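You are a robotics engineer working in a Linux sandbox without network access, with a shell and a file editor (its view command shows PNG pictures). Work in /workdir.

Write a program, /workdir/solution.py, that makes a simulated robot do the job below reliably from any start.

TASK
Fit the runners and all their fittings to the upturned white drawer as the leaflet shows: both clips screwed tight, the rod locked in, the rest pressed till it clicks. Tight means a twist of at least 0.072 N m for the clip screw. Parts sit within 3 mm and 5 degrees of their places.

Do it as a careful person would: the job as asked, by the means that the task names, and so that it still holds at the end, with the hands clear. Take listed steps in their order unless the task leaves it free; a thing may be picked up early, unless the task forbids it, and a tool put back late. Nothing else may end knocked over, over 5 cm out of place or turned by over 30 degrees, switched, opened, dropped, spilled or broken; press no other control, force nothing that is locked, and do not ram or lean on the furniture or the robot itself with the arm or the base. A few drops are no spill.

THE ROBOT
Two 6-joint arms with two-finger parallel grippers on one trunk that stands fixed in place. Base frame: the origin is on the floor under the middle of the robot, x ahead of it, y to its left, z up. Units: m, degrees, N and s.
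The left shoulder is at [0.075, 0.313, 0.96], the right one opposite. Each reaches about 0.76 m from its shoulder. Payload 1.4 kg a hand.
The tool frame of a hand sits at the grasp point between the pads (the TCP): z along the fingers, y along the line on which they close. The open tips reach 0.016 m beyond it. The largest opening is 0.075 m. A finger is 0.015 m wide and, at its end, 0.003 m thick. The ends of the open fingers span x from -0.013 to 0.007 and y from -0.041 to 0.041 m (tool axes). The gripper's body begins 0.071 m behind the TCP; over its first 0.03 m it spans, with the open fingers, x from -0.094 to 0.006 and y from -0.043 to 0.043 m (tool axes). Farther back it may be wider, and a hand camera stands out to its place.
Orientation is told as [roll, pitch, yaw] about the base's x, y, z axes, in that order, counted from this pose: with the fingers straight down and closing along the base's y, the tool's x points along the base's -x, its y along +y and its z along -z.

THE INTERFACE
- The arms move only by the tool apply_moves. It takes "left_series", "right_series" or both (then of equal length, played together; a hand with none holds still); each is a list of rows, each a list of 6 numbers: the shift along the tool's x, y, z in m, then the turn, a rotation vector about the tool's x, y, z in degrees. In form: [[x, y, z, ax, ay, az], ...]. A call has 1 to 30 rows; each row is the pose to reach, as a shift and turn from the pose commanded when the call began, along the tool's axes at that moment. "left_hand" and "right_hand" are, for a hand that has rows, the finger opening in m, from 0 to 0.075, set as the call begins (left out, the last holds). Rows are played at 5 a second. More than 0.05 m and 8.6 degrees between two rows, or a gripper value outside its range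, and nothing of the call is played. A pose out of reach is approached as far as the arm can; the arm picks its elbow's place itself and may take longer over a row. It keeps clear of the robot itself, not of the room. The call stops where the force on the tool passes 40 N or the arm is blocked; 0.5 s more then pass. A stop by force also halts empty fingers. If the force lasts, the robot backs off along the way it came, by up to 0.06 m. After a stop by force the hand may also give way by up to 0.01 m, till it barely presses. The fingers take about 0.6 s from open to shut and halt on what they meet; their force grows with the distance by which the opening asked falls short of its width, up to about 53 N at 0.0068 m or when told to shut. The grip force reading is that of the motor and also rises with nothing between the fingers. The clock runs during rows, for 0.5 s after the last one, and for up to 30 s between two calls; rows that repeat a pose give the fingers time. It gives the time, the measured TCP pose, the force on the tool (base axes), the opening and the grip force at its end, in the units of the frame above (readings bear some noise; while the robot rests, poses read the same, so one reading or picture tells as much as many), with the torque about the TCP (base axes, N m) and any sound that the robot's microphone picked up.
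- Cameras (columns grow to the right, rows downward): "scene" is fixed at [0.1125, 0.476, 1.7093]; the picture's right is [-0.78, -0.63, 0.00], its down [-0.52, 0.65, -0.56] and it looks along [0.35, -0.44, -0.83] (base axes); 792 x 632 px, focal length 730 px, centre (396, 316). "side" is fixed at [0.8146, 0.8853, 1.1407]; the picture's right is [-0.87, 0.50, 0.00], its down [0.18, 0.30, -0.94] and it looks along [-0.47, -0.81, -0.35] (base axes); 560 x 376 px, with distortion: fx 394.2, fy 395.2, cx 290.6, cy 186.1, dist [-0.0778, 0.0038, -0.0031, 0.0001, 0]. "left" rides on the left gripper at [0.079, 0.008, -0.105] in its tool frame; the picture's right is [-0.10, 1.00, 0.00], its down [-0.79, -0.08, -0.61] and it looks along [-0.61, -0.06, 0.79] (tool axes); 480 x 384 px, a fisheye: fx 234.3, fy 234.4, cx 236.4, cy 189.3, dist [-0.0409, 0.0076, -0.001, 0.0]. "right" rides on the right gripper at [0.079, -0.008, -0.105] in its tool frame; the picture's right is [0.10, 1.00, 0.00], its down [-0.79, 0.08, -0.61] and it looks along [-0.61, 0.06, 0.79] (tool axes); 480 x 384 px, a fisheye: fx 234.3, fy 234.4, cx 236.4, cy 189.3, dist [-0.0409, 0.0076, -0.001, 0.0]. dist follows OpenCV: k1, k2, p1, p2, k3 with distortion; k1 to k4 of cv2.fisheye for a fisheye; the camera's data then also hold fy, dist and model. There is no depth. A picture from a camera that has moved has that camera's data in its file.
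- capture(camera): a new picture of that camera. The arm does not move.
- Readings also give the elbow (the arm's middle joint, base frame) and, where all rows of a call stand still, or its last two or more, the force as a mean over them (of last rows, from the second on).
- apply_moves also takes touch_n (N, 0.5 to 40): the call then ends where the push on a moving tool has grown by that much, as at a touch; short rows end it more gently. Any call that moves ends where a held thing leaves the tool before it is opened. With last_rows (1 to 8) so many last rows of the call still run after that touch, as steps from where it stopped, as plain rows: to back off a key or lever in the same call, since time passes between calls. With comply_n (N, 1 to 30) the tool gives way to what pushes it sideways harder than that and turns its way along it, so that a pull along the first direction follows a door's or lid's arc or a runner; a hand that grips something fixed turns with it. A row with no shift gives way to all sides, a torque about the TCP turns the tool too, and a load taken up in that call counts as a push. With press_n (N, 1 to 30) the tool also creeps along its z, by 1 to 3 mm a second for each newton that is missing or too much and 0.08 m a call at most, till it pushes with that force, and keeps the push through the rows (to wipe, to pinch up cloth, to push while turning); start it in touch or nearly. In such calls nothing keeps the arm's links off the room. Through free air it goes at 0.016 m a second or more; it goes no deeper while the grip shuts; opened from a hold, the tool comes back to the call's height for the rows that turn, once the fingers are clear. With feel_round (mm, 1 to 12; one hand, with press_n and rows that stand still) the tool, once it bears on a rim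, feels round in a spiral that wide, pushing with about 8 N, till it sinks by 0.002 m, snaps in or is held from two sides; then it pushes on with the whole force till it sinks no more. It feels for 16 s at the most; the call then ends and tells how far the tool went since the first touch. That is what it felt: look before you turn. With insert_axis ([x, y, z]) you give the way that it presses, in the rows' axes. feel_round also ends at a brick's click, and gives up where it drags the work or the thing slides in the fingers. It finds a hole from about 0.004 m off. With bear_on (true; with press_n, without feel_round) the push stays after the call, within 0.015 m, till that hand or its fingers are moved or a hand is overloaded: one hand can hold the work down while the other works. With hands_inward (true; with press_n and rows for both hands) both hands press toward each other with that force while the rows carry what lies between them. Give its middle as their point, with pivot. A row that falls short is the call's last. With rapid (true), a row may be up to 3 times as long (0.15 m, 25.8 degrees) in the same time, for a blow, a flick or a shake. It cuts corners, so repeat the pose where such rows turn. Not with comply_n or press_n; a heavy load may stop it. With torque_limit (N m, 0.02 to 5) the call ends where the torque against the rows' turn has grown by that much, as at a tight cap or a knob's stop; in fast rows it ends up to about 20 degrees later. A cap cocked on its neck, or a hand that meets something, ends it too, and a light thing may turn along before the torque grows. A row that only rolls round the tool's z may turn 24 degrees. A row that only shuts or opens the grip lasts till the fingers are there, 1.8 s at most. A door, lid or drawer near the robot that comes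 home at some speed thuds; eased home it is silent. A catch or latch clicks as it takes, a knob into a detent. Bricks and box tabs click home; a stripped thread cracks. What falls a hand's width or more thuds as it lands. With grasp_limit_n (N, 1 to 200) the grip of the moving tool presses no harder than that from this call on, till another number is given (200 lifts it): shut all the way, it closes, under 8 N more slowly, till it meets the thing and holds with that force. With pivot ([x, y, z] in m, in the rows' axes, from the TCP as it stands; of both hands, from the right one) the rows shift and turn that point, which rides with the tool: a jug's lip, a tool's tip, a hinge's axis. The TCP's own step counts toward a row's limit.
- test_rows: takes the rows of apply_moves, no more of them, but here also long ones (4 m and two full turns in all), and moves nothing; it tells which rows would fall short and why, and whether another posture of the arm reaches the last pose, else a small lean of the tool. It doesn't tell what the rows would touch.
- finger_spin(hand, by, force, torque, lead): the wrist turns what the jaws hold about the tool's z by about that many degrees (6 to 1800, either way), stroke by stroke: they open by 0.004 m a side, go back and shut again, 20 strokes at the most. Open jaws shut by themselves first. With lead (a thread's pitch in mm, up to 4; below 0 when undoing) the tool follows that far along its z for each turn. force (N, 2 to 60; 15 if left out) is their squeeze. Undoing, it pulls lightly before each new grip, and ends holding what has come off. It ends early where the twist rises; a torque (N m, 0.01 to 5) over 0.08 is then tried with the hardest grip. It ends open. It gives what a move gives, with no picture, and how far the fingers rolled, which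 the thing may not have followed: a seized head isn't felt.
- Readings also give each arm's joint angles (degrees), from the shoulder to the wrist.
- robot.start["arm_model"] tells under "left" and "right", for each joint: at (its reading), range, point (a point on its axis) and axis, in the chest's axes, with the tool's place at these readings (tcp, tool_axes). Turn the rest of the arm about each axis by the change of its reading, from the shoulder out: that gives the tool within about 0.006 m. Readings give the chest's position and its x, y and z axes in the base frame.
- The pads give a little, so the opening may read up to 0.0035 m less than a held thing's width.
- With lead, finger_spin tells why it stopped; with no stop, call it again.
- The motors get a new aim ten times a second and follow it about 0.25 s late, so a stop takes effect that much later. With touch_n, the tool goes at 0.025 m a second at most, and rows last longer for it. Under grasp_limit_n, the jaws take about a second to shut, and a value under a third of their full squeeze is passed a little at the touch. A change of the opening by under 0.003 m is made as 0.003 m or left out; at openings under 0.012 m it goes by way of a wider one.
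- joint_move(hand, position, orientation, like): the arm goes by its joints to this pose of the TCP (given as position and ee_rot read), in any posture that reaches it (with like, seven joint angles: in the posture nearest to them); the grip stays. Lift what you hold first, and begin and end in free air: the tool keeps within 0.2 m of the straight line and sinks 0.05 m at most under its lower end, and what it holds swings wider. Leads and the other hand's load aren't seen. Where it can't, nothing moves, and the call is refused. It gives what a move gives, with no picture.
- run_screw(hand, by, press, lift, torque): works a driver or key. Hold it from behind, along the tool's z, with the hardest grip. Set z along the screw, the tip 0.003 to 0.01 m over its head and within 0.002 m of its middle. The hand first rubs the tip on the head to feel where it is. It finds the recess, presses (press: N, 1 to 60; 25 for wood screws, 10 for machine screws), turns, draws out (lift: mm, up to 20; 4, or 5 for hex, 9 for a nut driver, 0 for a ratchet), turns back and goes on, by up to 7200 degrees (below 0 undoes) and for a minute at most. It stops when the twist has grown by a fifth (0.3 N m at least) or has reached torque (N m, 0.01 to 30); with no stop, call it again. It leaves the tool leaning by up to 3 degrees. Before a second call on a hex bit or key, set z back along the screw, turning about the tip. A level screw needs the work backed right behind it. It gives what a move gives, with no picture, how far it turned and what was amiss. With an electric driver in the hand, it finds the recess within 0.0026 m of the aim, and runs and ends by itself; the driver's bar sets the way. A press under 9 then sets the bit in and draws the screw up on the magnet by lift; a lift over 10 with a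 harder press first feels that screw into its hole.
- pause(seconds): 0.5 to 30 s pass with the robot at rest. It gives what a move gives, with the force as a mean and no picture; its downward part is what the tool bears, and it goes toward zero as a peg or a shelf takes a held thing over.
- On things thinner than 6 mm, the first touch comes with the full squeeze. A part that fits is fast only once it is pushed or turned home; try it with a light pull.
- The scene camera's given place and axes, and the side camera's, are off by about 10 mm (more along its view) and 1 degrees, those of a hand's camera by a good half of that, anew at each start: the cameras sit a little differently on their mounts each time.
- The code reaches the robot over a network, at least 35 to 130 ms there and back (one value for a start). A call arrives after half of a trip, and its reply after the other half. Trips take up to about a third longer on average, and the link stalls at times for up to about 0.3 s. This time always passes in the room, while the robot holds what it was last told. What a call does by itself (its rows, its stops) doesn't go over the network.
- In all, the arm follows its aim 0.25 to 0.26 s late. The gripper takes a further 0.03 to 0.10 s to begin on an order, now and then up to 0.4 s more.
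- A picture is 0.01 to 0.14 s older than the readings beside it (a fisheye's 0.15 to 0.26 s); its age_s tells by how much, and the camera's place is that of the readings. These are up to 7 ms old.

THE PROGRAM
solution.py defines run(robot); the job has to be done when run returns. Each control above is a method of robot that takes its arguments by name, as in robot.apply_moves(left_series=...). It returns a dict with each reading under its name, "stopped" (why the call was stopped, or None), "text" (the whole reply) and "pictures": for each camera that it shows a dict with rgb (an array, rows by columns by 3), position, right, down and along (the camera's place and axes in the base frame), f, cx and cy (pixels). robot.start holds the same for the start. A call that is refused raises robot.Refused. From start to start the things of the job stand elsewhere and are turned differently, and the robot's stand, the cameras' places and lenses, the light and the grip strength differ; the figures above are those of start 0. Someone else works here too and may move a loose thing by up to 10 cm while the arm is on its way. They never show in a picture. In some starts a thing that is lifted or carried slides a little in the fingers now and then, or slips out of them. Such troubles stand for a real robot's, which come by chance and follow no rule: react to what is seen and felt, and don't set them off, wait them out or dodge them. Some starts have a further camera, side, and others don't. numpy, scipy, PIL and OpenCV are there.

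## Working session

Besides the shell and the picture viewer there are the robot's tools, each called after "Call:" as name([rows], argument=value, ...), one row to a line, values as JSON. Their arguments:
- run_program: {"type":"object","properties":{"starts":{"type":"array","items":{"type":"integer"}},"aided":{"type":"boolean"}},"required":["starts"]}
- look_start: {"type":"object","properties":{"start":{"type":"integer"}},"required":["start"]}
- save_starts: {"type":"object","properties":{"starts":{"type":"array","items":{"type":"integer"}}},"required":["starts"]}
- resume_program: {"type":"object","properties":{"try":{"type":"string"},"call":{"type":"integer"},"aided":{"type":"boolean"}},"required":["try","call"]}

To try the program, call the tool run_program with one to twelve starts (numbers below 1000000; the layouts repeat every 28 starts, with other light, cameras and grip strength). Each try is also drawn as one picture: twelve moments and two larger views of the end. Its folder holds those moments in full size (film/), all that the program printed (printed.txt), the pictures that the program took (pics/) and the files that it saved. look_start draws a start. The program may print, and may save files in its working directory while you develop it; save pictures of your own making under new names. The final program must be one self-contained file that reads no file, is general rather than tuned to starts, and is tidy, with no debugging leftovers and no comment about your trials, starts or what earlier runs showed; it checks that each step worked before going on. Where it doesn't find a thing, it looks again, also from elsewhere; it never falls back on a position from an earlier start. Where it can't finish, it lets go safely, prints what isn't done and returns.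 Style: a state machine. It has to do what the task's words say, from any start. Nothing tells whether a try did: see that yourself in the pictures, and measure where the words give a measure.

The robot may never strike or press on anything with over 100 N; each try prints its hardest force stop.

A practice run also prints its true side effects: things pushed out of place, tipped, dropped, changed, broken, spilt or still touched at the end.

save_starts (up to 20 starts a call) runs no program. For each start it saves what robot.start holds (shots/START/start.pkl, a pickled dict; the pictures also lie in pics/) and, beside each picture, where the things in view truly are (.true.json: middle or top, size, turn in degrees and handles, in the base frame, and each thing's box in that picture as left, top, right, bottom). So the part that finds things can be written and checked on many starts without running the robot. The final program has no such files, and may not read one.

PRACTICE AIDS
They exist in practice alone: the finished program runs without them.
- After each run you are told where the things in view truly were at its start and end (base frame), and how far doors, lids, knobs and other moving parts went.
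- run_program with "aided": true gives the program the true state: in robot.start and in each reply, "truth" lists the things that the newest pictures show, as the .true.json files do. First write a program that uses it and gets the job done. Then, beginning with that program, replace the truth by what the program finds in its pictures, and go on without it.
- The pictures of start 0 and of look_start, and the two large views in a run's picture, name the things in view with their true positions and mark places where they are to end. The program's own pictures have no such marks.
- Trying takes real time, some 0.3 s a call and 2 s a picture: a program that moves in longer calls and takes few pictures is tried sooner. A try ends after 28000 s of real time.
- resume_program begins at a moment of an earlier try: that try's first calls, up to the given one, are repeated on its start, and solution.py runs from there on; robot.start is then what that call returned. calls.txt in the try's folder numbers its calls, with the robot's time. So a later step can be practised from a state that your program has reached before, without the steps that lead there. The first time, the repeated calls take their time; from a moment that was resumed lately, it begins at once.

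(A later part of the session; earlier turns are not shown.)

```bash
cd /workdir; cat src/x_dev.py src/x_run.py src/x_mode.py src/x_all.py; cat tools/fake.py; cat tools/dev.py
```

```text
import pickle,os,time,traceback
np.set_printoptions(precision=2,suppress=True,linewidth=200)
LOG=open('log.txt','w',buffering=1)
def log(*a): print(*a,file=LOG)
NAMES={'clip':'locking clip','screw':'clip screw','wheel':'height wheel','lever':'release lever','runner':'runner','damper':'soft close damper','buffer':'end buffer','bearing':'rod bearing','rod':'pinion rod','lock':'rod lock'}
def true_board(robot):
    t=[t for t in robot.start['truth'] if t['name']=='right runner'][0]['centre']
    return pose(None,(t[0],t[1]+0.212,0.72))
class Spy:
    def __init__(s,robot): s.r=robot;s.start=robot.start;s.Refused=robot.Refused;s.n=0;s.pics=0;s.real={};s.t0=time.time();s.truth=robot.start.get('truth');s.t=0
    def __getattr__(s,name):
        def call(**k):
            t0=time.time();r=getattr(s.r,name)(**k);s.real[name]=s.real.get(name,0)+time.time()-t0;s.n+=1;s.t=r.get('t',s.t)
            if r.get('truth'): s.truth=r['truth']
            extra={a:b for a,b in r.items() if a not in('text','pictures','truth','t','taken','stops so far','head pan, tilt') and not a.startswith(('left_','right_','chest')) and 'joints allow' not in a and b}
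            if extra: log(f'   #{s.n} t={s.t:.0f}',name,extra)
            return r
        return call
def told(robot,board,part,near):
    L=[t for t in robot.truth if NAMES[part.kind.name] in t['name']]
    if not L: return None
    t=min(L,key=lambda t:norm(t['centre']-board[:3,3]-near))
    return ((t['centre']-board[:3,3])*1e3).round(0),t['yaw'],t['tilt'],((np.array(t['foot_top_z'])-.72)*1e3).round(0)
def off(A,B): return np.r_[(A-B)[:3,3]*1e3,np.degrees(log3(A[:3,:3]@B[:3,:3].T))]
def stamp(robot): return f"sim {robot.t:.0f} calls {robot.n} real {time.time()-robot.t0:.0f} cpu {time.process_time():.0f} "+' '.join(f'{k} {v:.0f}' for k,v in robot.real.items())
def keep(view,**more):
    return dict(rgb=view.rgb.astype(np.uint8),T=view.T.copy(),focal=view.focal,middle=view.middle,dist=view.dist,model=view.model,own=[b.T for b in view.own],score=getattr(view,'score',0),**more)
START=int(os.getcwd().split('start')[1]) if 'start' in os.getcwd() else 0

def fmt(a):
    if isinstance(a,(float,np.floating)): return f'{a:.4g}'
    if isinstance(a,np.ndarray): return '['+' '.join(f'{x:.1f}' for x in a.ravel())+']'
    if isinstance(a,(tuple,list)): return '('+' '.join(map(fmt,a))+')'
    return str(a)
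SPY=None
def note(*a): log(f'{SPY.t:5.0f} '+' '.join(map(fmt,a)))
def truth_of(job,part,near):
    if not SPY.truth or BOARD is None: return None
    L=[t for t in SPY.truth if NAMES[part.kind.name] in t['name']]
    if not L: return None
    t=min(L,key=lambda t:norm(t['centre']-BOARD-near))
    return t if norm(t['centre']-BOARD-near)<0.12 else None
def told(job,part,near):
    t=truth_of(job,part,near)
    return '' if t is None else 'TRUE'+fmt(((t['centre']-BOARD)*1e3,t['yaw'],t['tilt']))
def told_off(job,part,T):
    c=part.body(T).centre();t=truth_of(job,part,c)
    return f'tilt {between(T[:3,2],EZ):.0f}'+('' if t is None else f"/{t['tilt']} ERR"+fmt((c+BOARD-t['centre'])*1e3))
VIEWS=open('views.pk','wb')
def note_view(job,view,expected):
    SPY.pics+=1
    d=keep(view,hand=job.arm.hand,n=SPY.pics,call=SPY.n,tool=view.tool,held=job.held,part=job.part and job.part.name,parts=[(p.state,p.T) for p in job.scene.parts],q=job.arm.q,mount=job.arm.mount);del d['rgb']
    pickle.dump(d,VIEWS);VIEWS.flush();note(f'  view {SPY.pics} #{SPY.n}',round(view.score,2),off(view.tool,expected))
def att(T): return f"lean{between(T[:3,2],-EZ):.0f}{'c' if T[2,0]<-0.05 else 'f'} cz{T[2,1]:.1f}"
def note_part(job): note('==',job.part.name,job.part.state,job.part.tries,f'#{SPY.n}',job.part.body().centre()*1e3,f'tilt {between(job.part.T[:3,2],EZ):.0f}')
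def note_take(job,t):
    if t is None: return note('take NONE')
    G=inv(t.held);note(f'take {t.cost:.1f} w{t.width*1e3:.0f} o{t.opening*1e3:.0f}',att(t.tool),'tip',apply(G,(0,0,TIP))*1e3,'c',G[:3,1],'SKEW'*t.skewed)
def note_leave(job,L): note('leave',L and (L[1],att(L[0]@inv(job.held)),L[0][:3,3]*1e3,f'tilt {between(L[0][:3,2],EZ):.0f}'))
def run(robot):
    global SPY,BOARD
    SPY=robot=Spy(robot);BOARD=true_board(robot)[:3,3] if robot.start.get('truth') else None
    scene=Scene();board=find_board(robot.start['pictures'],scene);note('board',board[:3,3]*1e3)
    job=Job(robot,scene,board);DEV(job);state,troubles=job.survey,0;skipped=[]
    while troubles<25:
        if state is None:
            if job.part is None or job.held is not None: break
            skipped.append(job.part);note('GIVE UP',job.part.name)
            job.order=[p for p in job.order if p is not job.part and not(p.kind.host==job.part.kind.name and job.part.hand in(p.hand,'left' if p.kind.name=='rod' else ''))];state=job.choose
        if robot.t>LIMIT and job.held is None: note('TIME');break
        try: state=state()
        except Exception as e:
            note('TROUBLE',state.__name__,repr(e)[:100],traceback.format_exc()[-700:] if not isinstance(e,Trouble) else [f.name for f in traceback.extract_tb(e.__traceback__)][1:-1]);state=job.recover;troubles+=1+4*(not isinstance(e,Trouble))
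    job.leave();note('END',stamp(robot))
    print('left:',[p.name for p in skipped+job.order if p.state!='home'],'troubles',troubles,stamp(robot)[:40])
LIMIT=700
def DEV(job):
    hand='left' if START//28%2==0 else 'right'
    job.order=[p for p in job.order if p.hand==hand and p.kind.name not in('rod',)]
    if START in(83,55): job.order=[p for p in job.order if p.kind.name not in('screw',)]
    if START==83: job.order=[p for p in job.order if p.kind.name not in('clip','wheel','lever')]
LIMIT=9000
def DEV(job): pass
"""Dry run of solution.py on a crude kinematic stand-in.  usage: fake.py start"""
import sys,os,pickle,json,time
START=int(sys.argv[1]);d=f'/workdir/fake/f_start{START}';os.makedirs(d,exist_ok=True);os.chdir(d)
exec(compile(open('/workdir/solution.py').read(),'solution.py','exec'))
class Fake:
    class Refused(Exception): pass
    def __init__(s):
        rng=s.rng=np.random.default_rng(START);c,L=pickle.load(open('/workdir/v/loose.pkl','rb'))[START%28]
        s.board=pose(None,c);s.scene=sc=Scene();s.ground=ground_heights();s.t=0;s.spin={h:0 for h in SIGN}
        L=list(L)
        for k in('bearing','lock'):
            if rng.random()<0.45: L.append((k,vec(190,-rng.uniform(80,400),0) if rng.random()<0.5 else vec(rng.uniform(-150,150),-445,0),dict(tilt=90 if k=='bearing' else 0)))
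        for k,q,t in L:
            p=sc.part(k,'left' if q[1]>0 else 'right');p.state='lost';sp=Space(s.ground,sc.landmarks()+sc.surroundings()[1:])
            rests=[r for r in p.rests if r[1]>8];down=min(rests,key=lambda r:abs(between(r[0],-EZ)-t['tilt'])+rng.uniform(0,3))[0]
            R=turn(EZ,rng.uniform(0,360) if k!='runner' else 90)@facing(down);T=pose(R,q*MM*vec(1,1,0)-R@p.shape.centre*vec(1,1,0)-EZ*(R[2]@p.hull.T).min())
            out=EX*np.sign(q[0]) if abs(q[1])<432 else EY*np.sign(q[1])
            for i in range(40):
                P=apply(T,p.shape.points)
                if (P[:,2]-sp.height(P,0)).min()>-0.001: break
                T=shifted(T,out*MM)
            p.T,p.state=T,'loose'
        s.cal={h:Calibration(h,s.board) for h in SIGN};s.G={h:Gripper(h) for h in SIGN}
        for c in s.cal.values(): c.x[6:12]=rng.normal(size=6)*np.radians([.3,.5,.5,2,1,1])
        s.cmd={h:pose(DOWN,(0.25,0.46*SIGN[h],0.993)) for h in SIGN};s.q={h:solve(h,s.cmd[h]) for h in SIGN};s.w={h:0.075 for h in SIGN};s.held={h:None for h in SIGN};s.f=0
        s.start=s.reply();s.start['pictures']={h:s.picture(h) for h in SIGN};s.start['pictures']['scene']=s.picture('scene');s.start['truth']=s.truth()
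    def truth(s):
        return [dict(name=(p.hand+' ')*(p.kind.name=='runner')+NAMES[p.kind.name],centre=p.body().centre()*vec(1,1,1)+s.board[:3,3]+0*EZ,yaw=0,tilt=round(between(p.T[:3,2],EZ))) for p in s.scene.parts]
    def tool(s,h): return s.cal[h].true(s.q[h])
    def reply(s,**more):
        r=dict(stopped=None,t=s.t,text='',**more)
        for h in SIGN:
            T=forward(h,s.q[h]);r[h+'_position']=T[:3,3];r[h+'_ee_rot']=Rotation.from_matrix(T[:3,:3]@DOWN.T).as_euler('xyz',degrees=True)
            r[h+'_ft_force']=[0,0,s.f];r[h+'_moment']=[0,0,0.06+0.13*(s.spin[h]>2200)];r[h+'_grip_width']=s.w[h];r[h+'_grasp_force']=0
        return r
    def picture(s,h):
        if h=='scene':
            P=dict(f=730,cx=396,cy=316,rgb=np.zeros((632,792,3)));ax=np.array([[-.78,-.63,0],[-.52,.65,-.56],[.35,-.44,-.83]]).T;told_T=pose(Rotation.from_matrix(ax).as_matrix(),(.1125,.476,1.7093));T=inv(s.board)@told_T
        else:
            P=dict(f=234.3,fy=234.4,cx=236.4,cy=189.3,dist=[-.0409,.0076,-.001,0],model='fisheye',rgb=np.zeros((384,480,3)));told_T=forward(h,s.q[h])@s.G[h].camera;T=s.tool(h)@s.G[h].camera
        P.update(position=told_T[:3,3],right=told_T[:3,0],down=told_T[:3,1],along=told_T[:3,2]);v=View(P);v.T=T
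        y,x=np.mgrid[:v.height,:v.width].reshape(2,-1);sc=s.scene
        B=[sc.table,sc.board,sc.drawer,sc.driver]+[p.body() for p in sc.parts]+([] if h=='scene' else s.G[h].bodies(s.w[h],s.tool(h)))
        _,_,_,paint,n=cast(T[:3,3],v.rays(np.c_[x,y]),B);im=(shade(paint,n)*(1+0.08*n[:,:1]+0.04*n[:,1:2])).reshape(v.height,v.width,3).astype(np.float32)
        P['rgb']=np.clip(cv2.GaussianBlur(im,(0,0),0.8)+s.rng.normal(size=im.shape)*1.5,0,255).astype(np.uint8);return P
    def capture(s,camera):
        s.t+=2;return dict(pictures={camera:s.picture(camera)},truth=s.truth())
    def sunk(s,h,q,sp):
        p,H=s.held[h];T=s.cal[h].true(q)@H
        for home in(p.seat,p.slot):
            N=p.nearest(home,T)
            if norm(apply(T,p.pegs)[:2]-apply(N,p.pegs)[:2])<0.0012+0.002*(p.kind.name=='rod') and gap(N,T)[1]<9: return N[2,3]+(p.kind.stands if home is p.seat and s.spin[h]==0 else 0)-T[2,3],T,home is p.seat
        P=apply(T,p.hull);return (sp.height(P)-P[:,2]).max(),T,False
    def apply_moves(s,**k):
        heard=None
        for h in SIGN:
            rows=k.get(h+'_series')
            if not rows: continue
            assert len(rows)<=30;lim=3 if k.get('rapid') else 1;prev=np.eye(4)
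            for r in rows:
                S=pose(exp3(np.radians(r[3:])),r[:3]);a,b=gap(prev,S);prev=S
                if a>0.05*lim or b>8.6*lim: raise s.Refused('row')
            o=k.get(h+'_hand');T=s.tool(h)
            if o is not None and s.held[h] and o>s.w[h]:
                p,H=s.held[h];s.held[h]=None;N=p.nearest(p.seat,p.T)
                if p.apart(p.T,N)<0.007: p.T,p.state=raised(N,p.kind.stands*(s.spin[h]<2200)),'home'
                else:
                    down=min((d for d0,m in p.rests if m>8 for d in p.twins@d0),key=lambda d:between(p.T[:3,:3]@d,-EZ));R=facing(p.T[:3,:3]@down)@p.T[:3,:3];c=apply(p.T,p.weight);p.state='lost'
                    z=Space(s.ground,s.scene.landmarks()).height(c);p.T,p.state=pose(R,(c-R@p.weight)*vec(1,1,0)+EZ*(z-(R[2]@p.hull.T).min())),'loose'
            if o is not None and not s.held[h]:
                if o<0.002:
                    for p in s.scene.parts:
                        H=inv(T)@p.T;P=apply(H,np.vstack([p.shape.points,p.shape.V]));near=(P[:,2]<TIP)&(P[:,0]<0.0065)&(P[:,0]>-0.004+P[:,2]-TIP)&(np.abs(P[:,1])<s.w[h]/2+0.002)
                        c=apply(H,p.weight)
                        if near.sum()>1 or norm(c-GRIP_POINT)<0.02 or p.kind.name in('runner','clip') and norm(c-GRIP_POINT)<0.04:
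                            if p.grips is None: p.grips=Grips.of(p)
                            g=p.grips;best=max(((np.sum(g.R*(tw.T@inv(H)[:3,:3]),(1,2))-200*np.linalg.norm(g.p-tw.T@inv(H)[:3,3],axis=1),tw) for tw in p.twins),key=lambda x:x[0].max());i=best[0].argmax()
                            H=Job.squared(H@pose(best[1]),inv(pose(g.R[i],g.p[i])));s.held[h]=(p,H);p.state='held';o=g.width[i]-0.001;break
                s.w[h]=o
            before=s.tool(h);s.cmd[h]=s.cmd[h]@prev;s.q[h]=qc=solve(h,s.cmd[h]);s.t+=0.2*len(rows)+0.6;s.f=0
            if qc[2]<FORE_BEND+0.2: print('OUT OF REACH at',s.t)
            if s.held[h]:
                p,H=s.held[h];p.state='held';sp=Space(s.ground,s.scene.landmarks()+s.scene.surroundings()[1:])
                for i in range(4):
                    pen,T,seat=s.sunk(h,s.q[h],sp)
                    if pen<=0 and s.f==0: break
                    w=jacobian(h,s.q[h]).T@np.r_[EZ,np.cross(apply(T,p.pegs)-s.tool(h)[:3,3],EZ)];s.f=max(s.f+pen/(w@(w/SPRING)),0);s.q[h]=qc+s.f*w/SPRING
                p.T=s.tool(h)@H
                if seat and s.f>12 and p.kind.name not in('clip','screw') and not getattr(p,'snapped',0): heard='snap';p.snapped=1
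                if p.kind.name=='screw' and k.get('rapid'): s.spin[h]+=200
        return s.reply(heard=heard,truth=s.truth())
F=Fake();_tb=true_board;true_board=lambda r:F.board
run(F);print(START,[(p.name,p.state) for p in F.scene.parts if p.state not in('home',)])
import sys,json,glob,pickle,os,time
def load(*names):
    src=''.join(open(f'/workdir/src/{n}.py').read() for n in names)
    open('/tmp/_all.py','w').write(src)
    g=sys._getframe(1).f_globals
    exec(compile(src,'/tmp/_all.py','exec'),g)
import cv2,numpy as np
np.set_printoptions(precision=4,suppress=True,linewidth=160)
def pic(f):
    p=json.load(open(f[:-4]+'.json')); p['rgb']=cv2.imread(f)[:,:,::-1].copy(); return p
def draw(view,sets,sc=2,agree=None,crop=None,gamma=0.7):
    im=(np.clip(view.rgb/np.percentile(view.rgb,99),0,1)**gamma*255).astype(np.uint8)[:,:,::-1]
    x0,y0=0,0
    if crop is not None:
        x0,y0,S=int(crop[0]-crop[2]//2),int(crop[1]-crop[2]//2),crop[2]
        im=cv2.copyMakeBorder(im,400,400,400,400,0)[y0+400:y0+400+S,x0+400:x0+400+S]
    im=cv2.resize(im,None,fx=sc,fy=sc,interpolation=cv2.INTER_CUBIC)
    for k,px in enumerate(sets):
        for i,p in enumerate(px):
            a=1 if agree is None else agree[k][i]
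            q=((p-[x0,y0]+0.5)*sc-0.5)*16
            if abs(q).max()<1e6: cv2.circle(im,(int(q[0]),int(q[1])),12,(0,255,0) if a>0.4 else (255,0,255),-1,cv2.LINE_AA,4)
    return im
def grid(ims,cols,out='/workdir/v/a.png'):
    h=max(i.shape[0] for i in ims);w=max(i.shape[1] for i in ims)
    M=np.zeros(((len(ims)+cols-1)//cols*h,cols*w,3),np.uint8)
    for k,i in enumerate(ims): M[k//cols*h:k//cols*h+i.shape[0],k%cols*w:k%cols*w+i.shape[1]]=i
    cv2.imwrite(out,M)
def truth(s):
    return json.load(open(f'/workdir/shots/{s}/pics/000_scene.true.json'))['things']
def centre(s):
    t={x['name']:x['centre'] for x in truth(s%28)}
    r=t['right runner']
    return np.array([r[0],r[1]+0.212,0.72])
def views_of(folder):
    """Views saved by a survey, rebuilt."""
    g=sys._getframe(1).f_globals;out=[];G={h:g['Gripper'](h) for h in('left','right')}
    for d in pickle.load(open(folder+'/views.pkl','rb')):
        v=g['View'](dict(rgb=d['rgb'],f=d['focal'][0],fy=d['focal'][1],cx=d['middle'][0],cy=d['middle'][1],dist=d['dist'],model=d['model'],right=[1,0,0],down=[0,1,0],along=[0,0,1],position=[0,0,0]))
        v.T=d['T'];v.own=[g['Body'](b.shape,T) for b,T in zip(G[d['hand']].bodies(0.07),d['own'])];v.tag=d['tag'];v.hand=d['hand'];v.score=d['score'];v.placed=v.score>0.42;out.append(v)
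    return out
def logged(folder):
    f=open(folder+'/views.pk','rb');L=[]
    while True:
        try: L.append(pickle.load(f))
        except EOFError: return L
def view_of(folder,n,L=None):
    """Logged view number n of a run, rebuilt; also its record."""
    g=sys._getframe(1).f_globals;L=L or logged(folder);d=L[n-1]
    files=sorted((f for f in glob.glob(folder+'/pics/*.png') if not os.path.basename(f).startswith('000') and f.endswith(('left.png','right.png'))),key=lambda f:int(os.path.basename(f).split('_')[0]))
    v=g['View'](pic(files[n-1]));v.T=d['T'];v.tool=d['tool'];v.own=[g['Body'](b.shape,T) for b,T in zip(g['Gripper'](d['hand']).bodies(0.07),d['own'])];v.score=d['score']
    return v,d
def scene_of(scene,d):
    for p,(s,T) in zip(scene.parts,d['parts']): p.state,p.T=s,T
    return scene
def outline(view,bodies,fixed=()):
    g=sys._getframe(1).f_globals;e=g['Edges'](view,bodies,list(fixed));return view.project(e.P)
def arm_of(folder,n,L=None):
    """An Arm calibrated by the logged views up to number n, standing where it took that view."""
    g=sys._getframe(1).f_globals;L=L or logged(folder);d=L[n-1];hand=d['hand']
    A=g['Arm'].__new__(g['Arm']);A.hand,A.side,A.gripper,A.mount,A.q=hand,g['SIGN'][hand],g['Gripper'](hand),d['mount'],d['q']
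    first=[e for e in L if e['hand']==hand][0];board=g['forward'](hand,first['q'])@g['inv'](first['tool'])
    A.calibration=c=g['Calibration'](hand,g['pose'](None,g['apply'](g['forward'](hand,first['q']),(0,0,0))-first['tool'][:3,3]))
    for e in L[:n]:
        if e['hand']==hand and e['score']>0.4: B=4*c.doubt(e['q']);c.learn(e['q'],0.0,e['tool'],B,np.linalg.inv(np.linalg.inv(B)+g['stiffness'](0.0004,0.1)))
    A.opening=A.width=0.075;A.bias=g['USUAL_BIAS'];A.adrift=False;A.burden=0;A.burden_at=np.zeros(3);A.heard=[];A.command=A.read=g['forward'](hand,A.q);A.rest=g['solve'](hand,g['pose'](g['DOWN'],(0.27,0.42*A.side,0.97)))
    return A
```

```bash
cd /workdir; cat src/d_models.py src/f_scene.py
```

```text
# ---------------------------------------------------------------- the job's things, in mm
# The board frame has its origin on the table under the middle of the board, with x away from the robot.
# A part's frame has its origin on the face that bears when the part is home, with z up and x as the board's.

TABLE_HEIGHT = 0.72
BOARD_TOP, FLOOR_TOP = 18, 85
CLIP_AT, RUNNER_AT = vec(-88, 72, FLOOR_TOP), vec(5, 114, FLOOR_TOP)
CLIP_TOP, RUNNER_TOP = CLIP_AT + vec(0, 0, 12), RUNNER_AT + vec(0, 0, 22)
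CLIP_PEGS, RUNNER_PEGS = [(-4, -17), (-18, 18)], [(-85, 4), (75, 4)]


def clip_solids(side):
    return [box('black', -11, 26, -26, 26, 0, 12), box('black', -26, -11, -9, 26, 0, 12),
            round_hole('deep', -12, 0, 2.4, 12), round_hole('deep', 12, 12, 3.1, 12),
            slot_hole('deep', 14, -14, 14.8, 5.7, 12)] + [peg('black', x, y, 2.8, -6, 0, sides=12) for x, y in CLIP_PEGS]


def screw_solids(side):
    return [lathe('steel', 0, 0, [(4.5, 0), (4.5, 3), (3.6, 4)], sides=16), peg('steel', 0, 0, 2, -18, 0, sides=12)]


def wheel_solids(side):
    return [peg('grey', 0, 0, 10.8, 0, 9.8), peg('grey', 0, 0, 2.8, -7, 0, sides=12)]


def lever_solids(side):
    return [soft_box('red', -21, 21, -7, 7, 0, 9.7, 1.2), soft_box('red', 13, 21, -7, 7, 6, 17.6, 1.2),
            box('red', -6, 8, -2.5, 2.5, -7, 0)]


def runner_solids(side):
    holes = [round_hole('deep', -100, 0, 3.2, 21.8), slot_hole('deep', 0, 0, 30.8, 5.8, 21.8),
             slot_hole('deep', 94, 0, 14.6, 5.8, 21.8)]
    lugs = [box('steel', x - 15, x + 15, 11, 13, 21.8, 37.5) for x in (-59, 59)]
    return [box('steel', -117, 117, -13, 13, 0, 21.8)] + holes + lugs \
        + [peg('steel', x, y, 2.8, -6, 0, sides=12) for x, y in RUNNER_PEGS]


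def damper_solids(side):
    return [soft_box('blue', -26, 26, -8, 8, 0, 15.7, 1.5), box('blue', -21, 9, -2.5, 2.5, -6, 0),
            peg('steel', 0, 8, 1.7, -42, -26, 0, 10), box('ivory', -47, -42, -4.8, 4.8, 2.5, 13.5)]


def buffer_solids(side):
    return [lathe('black', 0, 0, [(7.8, 0), (7.8, 11), (7, 13), (5, 14)]), peg('black', 0, 0, 2.8, -7, 0, sides=12)]


def bearing_solids(side):
    paint = 'ivory' if side > 0 else 'black'
    return [box(paint, -13.8, -4.6, -10.8, 10.8, 0, 21.6), box(paint, 4.6, 13.8, -10.8, 10.8, 0, 21.6),
            box(paint, -4.6, 4.6, -10.8, 10.8, 0, 7.5), box(paint, -7, 7, -2.5, 2.5, -6, 0)]


def rod_solids(side):
    return [peg('steel', 0, 0, 4.1, -124, 124, 0, 12)] + [peg('grey', 0, 0, 9.6, x - 4, x + 4, 0, 16) for x in (-97, 97)]


def lock_solids(side):
    return [soft_box('orange', -14, 14, -11, 11, 0, 8.6, 1), box('orange', -4, 4, -10, 10, -5, 0)]


class Kind:
    """A kind of part, as it lies on the left side: its places, what it goes into, how deep, how high it is let go, its weight."""

    def __init__(self, name, solids, slot, seat, host, depth, folds, stands=0, weight=0.0):
        self.name, self.solids, self.slot, self.seat, self.weight = name, solids, slot, seat, weight
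        self.host, self.depth, self.folds, self.stands = host, depth * MM, folds, stands * MM


ROUND = 0
KINDS = {k.name: k for k in (
    Kind('clip', clip_solids, vec(-115, 285, BOARD_TOP), CLIP_AT, 'drawer', 6, 1),
    Kind('screw', screw_solids, vec(-135, 345, BOARD_TOP + 8), CLIP_TOP + vec(-12, 0, 0), 'clip', 18, ROUND, 5),
    Kind('wheel', wheel_solids, vec(-80, 345, BOARD_TOP), CLIP_TOP + vec(12, 12, 0), 'clip', 7, ROUND),
    Kind('lever', lever_solids, vec(-31, 285, BOARD_TOP), CLIP_TOP + vec(13, -14, 0), 'clip', 7, 1),
    Kind('runner', runner_solids, vec(0, 212, BOARD_TOP), RUNNER_AT, 'drawer', 6, 1, weight=1.3),
    Kind('damper', damper_solids, vec(76, 275, BOARD_TOP), RUNNER_TOP + vec(6, 0, 0), 'runner', 6, 1),
    Kind('buffer', buffer_solids, vec(-25, 345, BOARD_TOP), RUNNER_TOP + vec(-100, 0, 0), 'runner', 7, ROUND),
    Kind('bearing', bearing_solids, vec(40, 330, BOARD_TOP), RUNNER_TOP + vec(94, 0, 0), 'runner', 6, 2),
    Kind('rod', rod_solids, vec(0, 395, 36), RUNNER_TOP * vec(1, 0, 1) + vec(94, 0, 12), 'bearing', 14, 2, weight=0.8),
    Kind('lock', lock_solids, vec(105, 330, BOARD_TOP), RUNNER_TOP + vec(94, 0, 22), 'bearing', 5, 2))}


def both_sides(solids):
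    return solids + mirrored(solids, -1)


def table_solids():
    return [box('table', -195.5, 520, -605, 590, -30, 0)]


def board_solids():
    top = BOARD_TOP
    stops = [box('block', 96, 137.5, 140.5, 152.5, top, 29.5), box('block', -132, -102, 155.7, 167.7, top, 29.5),
             box('block', -145.5, -133.7, 130, 167.7, top, 29.5)]
    slots = [slot_hole('pit', 105, 330, 8.6, 20, top), slot_hole('pit', -30, 285, 14.8, 5.8, top),
             slot_hole('pit', 70, 275, 30.8, 5.8, top), slot_hole('pit', 40, 330, 14.8, 5.8, top),
             round_hole('pit', -80, 345, 3.1, top), round_hole('pit', -25, 345, 3.1, top), round_hole('pit', -135, 345, 2.3, top)]
    slots += [round_hole('pit', x - 115, y + 285, 3.1, top) for x, y in CLIP_PEGS]
    slots += [round_hole('pit', x, y + 212, 3.1, top) for x, y in RUNNER_PEGS]
    cradle = [box('block', x - 5, x + 5, 395 + a, 395 + b, top, 37.5) for x in (-60, 60) for a, b in ((4.6, 10), (-10, -4.6))]
    return [box('board', -175, 175, -430, 430, 0, top)] + both_sides(stops + slots) + cradle


def driver_solids():
    y, z = -395, 33
    rails = [box('block', -105, 100, y + a, y + a + 5, BOARD_TOP, 25) for a in (-23, 18)]
    return rails + [peg('yellow', y, z, 15, -108, -92, 0, 12), lathe('black', y, z, [(17, -92), (17, -55), (13, -25)], 0, 12),
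                    peg('yellow', y, z, 13, -25, -2, 0, 12), peg('steel', y, z, 3, -2, 100, 0, 8)]


def drawer_solids():
    holes = [round_hole('bore', *(CLIP_AT[:2] + at), 3.1, FLOOR_TOP) for at in CLIP_PEGS]
    holes += [round_hole('bore', *(RUNNER_AT[:2] + at), 3.1, FLOOR_TOP) for at in RUNNER_PEGS]
    half = [box('white', -115, 125, 127.8, 140, BOARD_TOP, 98), round_hole('bore', -100, 72, 2.3, FLOOR_TOP)] + holes
    return [box('white', -115, 125, -127.8, 127.8, BOARD_TOP, FLOOR_TOP), box('white', 112.6, 125, -96.2, 96.2, FLOOR_TOP, 98),
            box('walnut', -132.8, -114.9, -154.8, 154.8, BOARD_TOP, 110)] + both_sides(half)


# ---------------------------------------------------------------- the gripper, in mm and in its tool frame

FINGER = [(9.6, 6.8, -3.9, 0, 0, 2.5, 3.4), (8.2, 6.5, -5.4, 0, 0, 3.1, 3.8), (-4.3, 6.7, -16.5, 0.6, 0, 5.2, 5.7),
          (-17.3, 6.9, -28.9, 1.5, 0.9, 7.5, 8.2), (-33.7, 7.1, -43.1, 2.7, 1.8, 14.1, 14.9),
          (-46.7, 7, -58, 3.4, 3.4, 19.7, 20.6), (-55.9, 7.6, -80.4, 5.6, 4.9, 22.8, 24.5), (-67.6, 8.2, -92, 7.5, 6, 24.6, 24.6)]
LONG_FINGER = FINGER[:-1] + [(-74.4, 4, -73, 7.5, 8.9, 25.4, 22.3)]
TIP, WIDEST = 10.9 * MM, 0.075


def finger_solids(profile, x0, x1):
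    """A finger whose pad lies in the plane y = 0, and its slide."""
    rings = [[[near, a, z], [far, b, z], [near, c, z], [far, d, z]] for z, near, far, a, b, c, d in profile]
    return [('hand', np.array(upper + lower, float)) for upper, lower in zip(rings, rings[1:])] + [box('hand', x0, x1, -35, 20, -77, -69.5)]


def palm_solids():
    return [box('hand', -84, 0, -36.9, 36.9, -91.3, -75.9), peg('hand', -44, 0, 28.8, -165, -91.5, sides=12)]


class Gripper:
    """The bodies of a hand and the place where its camera is meant to sit."""

    def __init__(self, hand):
        self.side = side = SIGN[hand]
        self.fingers = [Shape(mirrored(finger_solids(LONG_FINGER, -33.4, 7.7), side), 2),
                        Shape(mirrored(finger_solids(FINGER, -93.7, -46.3), -side), 2)]
        self.palm = Shape(palm_solids(), 3)
        along = unit(vec(-0.6085, -0.06 * side, 0.7914))
        right = unit(np.cross(along, EZ))
        self.camera = pose(np.c_[right, np.cross(along, right), along], (0.0798, 0.0078 * side, -0.11))

    def bodies(self, opening, T=np.eye(4)):
        half = self.side * opening / 2
        return [Body(self.fingers[0], T @ pose(None, (0, half, 0))), Body(self.fingers[1], T @ pose(None, (0, -half, 0))),
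                Body(self.palm, T)]

# ---------------------------------------------------------------- what is known of the scene

class Part:
    """One part: where it belongs, where it is (T) and in what state: slot, loose, lost, held, set (in its holes) or home."""

    def __init__(self, kind, hand):
        self.kind, self.hand, self.side = kind, hand, SIGN[hand]
        self.name = kind.name if kind.name == 'rod' else f'{hand} {kind.name}'
        self.shape = Shape(mirrored(kind.solids(self.side), self.side), 3 if kind.name in ('runner', 'rod') else 1.5)
        flip = vec(1, self.side, 1) * MM
        self.slot = pose(None, kind.slot * flip)
        self.seat = pose(turn(EZ, 90) if kind.name == 'rod' else None, kind.seat * flip)
        self.T, self.state = self.slot, 'slot'
        self.axis = EX if kind.name == 'rod' else EZ if kind.folds == ROUND else None
        spins = [np.eye(3)] if self.axis is None else [turn(self.axis, a) for a in range(0, 360, 15)]
        self.twins = np.array([turn(EZ, a) @ R for a in (0, 180)[:max(kind.folds, 1)] for R in spins])
        self.hull = self.shape.V[ConvexHull(self.shape.V).vertices]
        self.balance = np.average([s.V.mean(0) for s in self.shape.solids], 0, [ConvexHull(s.V).volume for s in self.shape.solids])
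        self.rests, self.grips = self._rests(), None
        self.pegs = vec(0, 0, 0) if kind.name == 'rod' else self.shape.V[self.shape.V[:, 2] < -MM].mean(0) * vec(1, 1, 0)
        self.hint, self.failed, self.tries = None, [], 0

    def _rests(self):
        """The part's downward directions when it lies on a flat top, each with the tilt that it then survives."""
        V = self.hull
        if self.axis is not None:
            V = V[np.abs(V[:, 1]) < 0.01 * MM]
            V = np.vstack([V + 0.05 * EY, V - 0.05 * EY])
        hull, rests = ConvexHull(V), []
        for e in hull.equations:
            height = -(e[:3] @ self.balance + e[3])
            if any(between(e[:3], d) < 2 for down, _ in rests for d in self.twins @ down) or height > 0.04:
                continue
            flat = (V[np.abs(V @ e[:3] + e[3]) < 0.05 * MM] - self.balance) @ facing(e[:3]).T
            margin = math.degrees(math.atan2(-ConvexHull(flat[:, :2]).equations[:, 2].max(), height))
            if margin > 2:
                rests.append((e[:3], margin))
        return rests

    def body(self, T=None):
        return Body(self.shape, self.T if T is None else T, self.name)

    def nearest(self, T, goal):
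        """Of the poses that look the same as T, the one nearest to goal."""
        R = max(T[:3, :3] @ self.twins, key=lambda R: np.sum(R * goal[:3, :3]))
        if self.axis is not None:
            R = R @ exp3(self.axis * (log3(R.T @ goal[:3, :3]) @ self.axis))
        return pose(R, T[:3, 3])

    def apart(self, A, B):
        """How far the part's farthest point moves from one pose to the other."""
        return float(np.linalg.norm(apply(self.nearest(A, B), self.hull) - apply(B, self.hull), axis=1).max())


def facing(down):
    """The least turn that makes this direction point down."""
    axis = np.cross(down, -EZ)
    return turn(axis if norm(axis) > 1e-6 else EY, between(down, -EZ))


class Scene:
    def __init__(self):
        self.table = Body(Shape(table_solids(), 20), np.eye(4), 'table')
        self.board = Body(Shape(board_solids(), 4), np.eye(4), 'board')
        self.driver = Body(Shape(driver_solids(), 10), np.eye(4), 'driver')
        self.drawer = Body(Shape(drawer_solids(), 3), np.eye(4), 'drawer')
        self.parts = [Part(kind, hand) for kind in KINDS.values() for hand in SIGN if (kind.name, hand) != ('rod', 'right')]

    def part(self, kind, hand):
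        return next(p for p in self.parts if p.kind.name == kind and p.hand == hand)

    def bodies(self, *states, without=None):
        return [p.body() for p in self.parts if p.state in states and p is not without]

    def landmarks(self, without=None):
        return [self.board, self.drawer] + self.bodies('slot', 'home', without=without)

    def surroundings(self, without=None):
        return [self.table, self.driver] + self.bodies('loose', 'set', without=without)

    def locate(self, view, covariance, without=None, start=None):
        """Corrects a view's pose by the board and what is fixed on it; covariance is about the camera's place."""
        moving, fixed, eye = self.landmarks(without), self.surroundings(without), view.T[:3, 3]
        prior = np.linalg.inv(covariance)

        def merit(fit):
            x = offset_of(fit.M, eye)
            return fit.score - min(0.012 * x @ prior @ x, 0.15 if fit.count > 300 else 1.0)

        spread = view.focal[0] * (math.sqrt(np.trace(covariance[3:, 3:])) + math.sqrt(np.trace(covariance[:3, :3])) / 0.2)
        fits = [Fit([view], moving, fixed, eye, prior, start, (5, 3.5, 2.5, 1.5))]
        if merit(fits[0]) < 0.55 or spread > 10 and start is None:
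            for start in best_swings(view, moving, fixed, min(max(2 * spread, 10), 36), (-4, -2, 0, 2, 4) if spread > 12 else (0,), 3):
                fits.append(Fit([view], moving, fixed, eye, prior, start, (10, 8, 6, 4, 2.5, 1.5)))
                if merit(fits[-1]) > 0.6:
                    break
        best = max(fits, key=merit)
        return best, merit(best)


def about(covariance, old, new):
    """The covariance of a shift and turn about one point, told about another."""
    A = np.eye(6)
    A[:3, 3:] = np.cross(np.eye(3), new - old).T
    return A @ covariance @ A.T


def look(arm, scene, without=None, load=None):
    """A picture from the hand whose pose is found from the scene; the arm learns from it. load is a body in the tool frame."""
    view, tool = arm.view(), arm.pose()
    fingers = view.own
    view.own = fingers + ([] if load is None else [load.moved(inv(arm.mount))])
    eye = view.T[:3, 3]
    doubt = 4 * about(arm.calibration.doubt(arm.q), tool[:3, 3], eye)
    start = search_board(view, scene, np.eye(4), 0.09, 8)[1] if arm.calibration.last is None else None
    fit, view.score = scene.locate(view, doubt, without, start)
    if view.score > 0.4 and fit.count > 60:
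        view.T = inv(fit.M) @ view.T
        tool = view.T @ inv(arm.mount)
        arm.calibration.learn(arm.q, arm.lag(), tool, *(about(C, eye, tool[:3, 3]) for C in (doubt, fit.covariance)))
    view.tool, view.own = tool, fingers
    return view


def search_board(view, scene, middle, reach, swing):
    """The score and the pose of the board that fits the view best, within this reach and swing of a pose."""
    bodies = [scene.board, scene.drawer]
    edges = Edges(view, [b.moved(middle) for b in bodies], [scene.table.moved(middle)] + view.riders(), 150)
    if len(edges) < 20:
        return 0.0, middle
    steps = np.linspace(-reach, reach, 41 if reach < 0.1 else 61)
    shifts = np.array([[x, y, 0] for x in steps for y in steps])
    places, totals = [], []
    for yaw in np.linspace(-swing, swing, 2 * round(swing / 3) + 1):
        M = nudge(np.r_[0, 0, 0, 0, 0, math.radians(yaw)], middle[:3, 3])
        P, _, normal = edges.place(M)
        pixels = view.project((P[:, None] + shifts).reshape(-1, 3))
        pure = edges.response(pixels.reshape(len(P), -1, 2), normal, 2.5)[1] * view.inside(pixels).reshape(len(P), -1)
        totals.append(edges.weight @ (pure ** 2 / (pure ** 2 + 2.0 ** 2)))
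        places += [shifted(M @ middle, shift) for shift in shifts]
    found = []
    for i in np.argsort(-np.concatenate(totals))[:200]:
        if len(found) < 4 and all(gap(places[i], T)[0] > 0.1 * reach + 0.005 for _, T, _ in found):
            fit = Fit([view], [b.moved(places[i]) for b in bodies], [], places[i][:3, 3], stiffness(0.02, 2),
                      None, (14, 10, 8, 6, 4, 2.5, 1.5))
            found.append((fit.score * (fit.count > 150), places[i], fit.M @ places[i]))
    return max(found, key=lambda f: f[0])[::2]


def find_board(pictures, scene):
    """The board's pose in the base frame from the first picture that shows it, or None."""
    for camera in ('scene', 'side', 'left', 'right'):
        if camera in pictures:
            view = View(pictures[camera])
            score, T = search_board(view, scene, pose(None, (0.45, 0, TABLE_HEIGHT)), 0.24, 18)
            if score > 0.35:
                eye = view.T[:3, 3]
                ray = T[:3, 3] - eye
                return pose(turn(EZ, math.degrees(math.atan2(T[1, 0], T[0, 0]))), eye + ray * (TABLE_HEIGHT - eye[2]) / ray[2])
    return None
```

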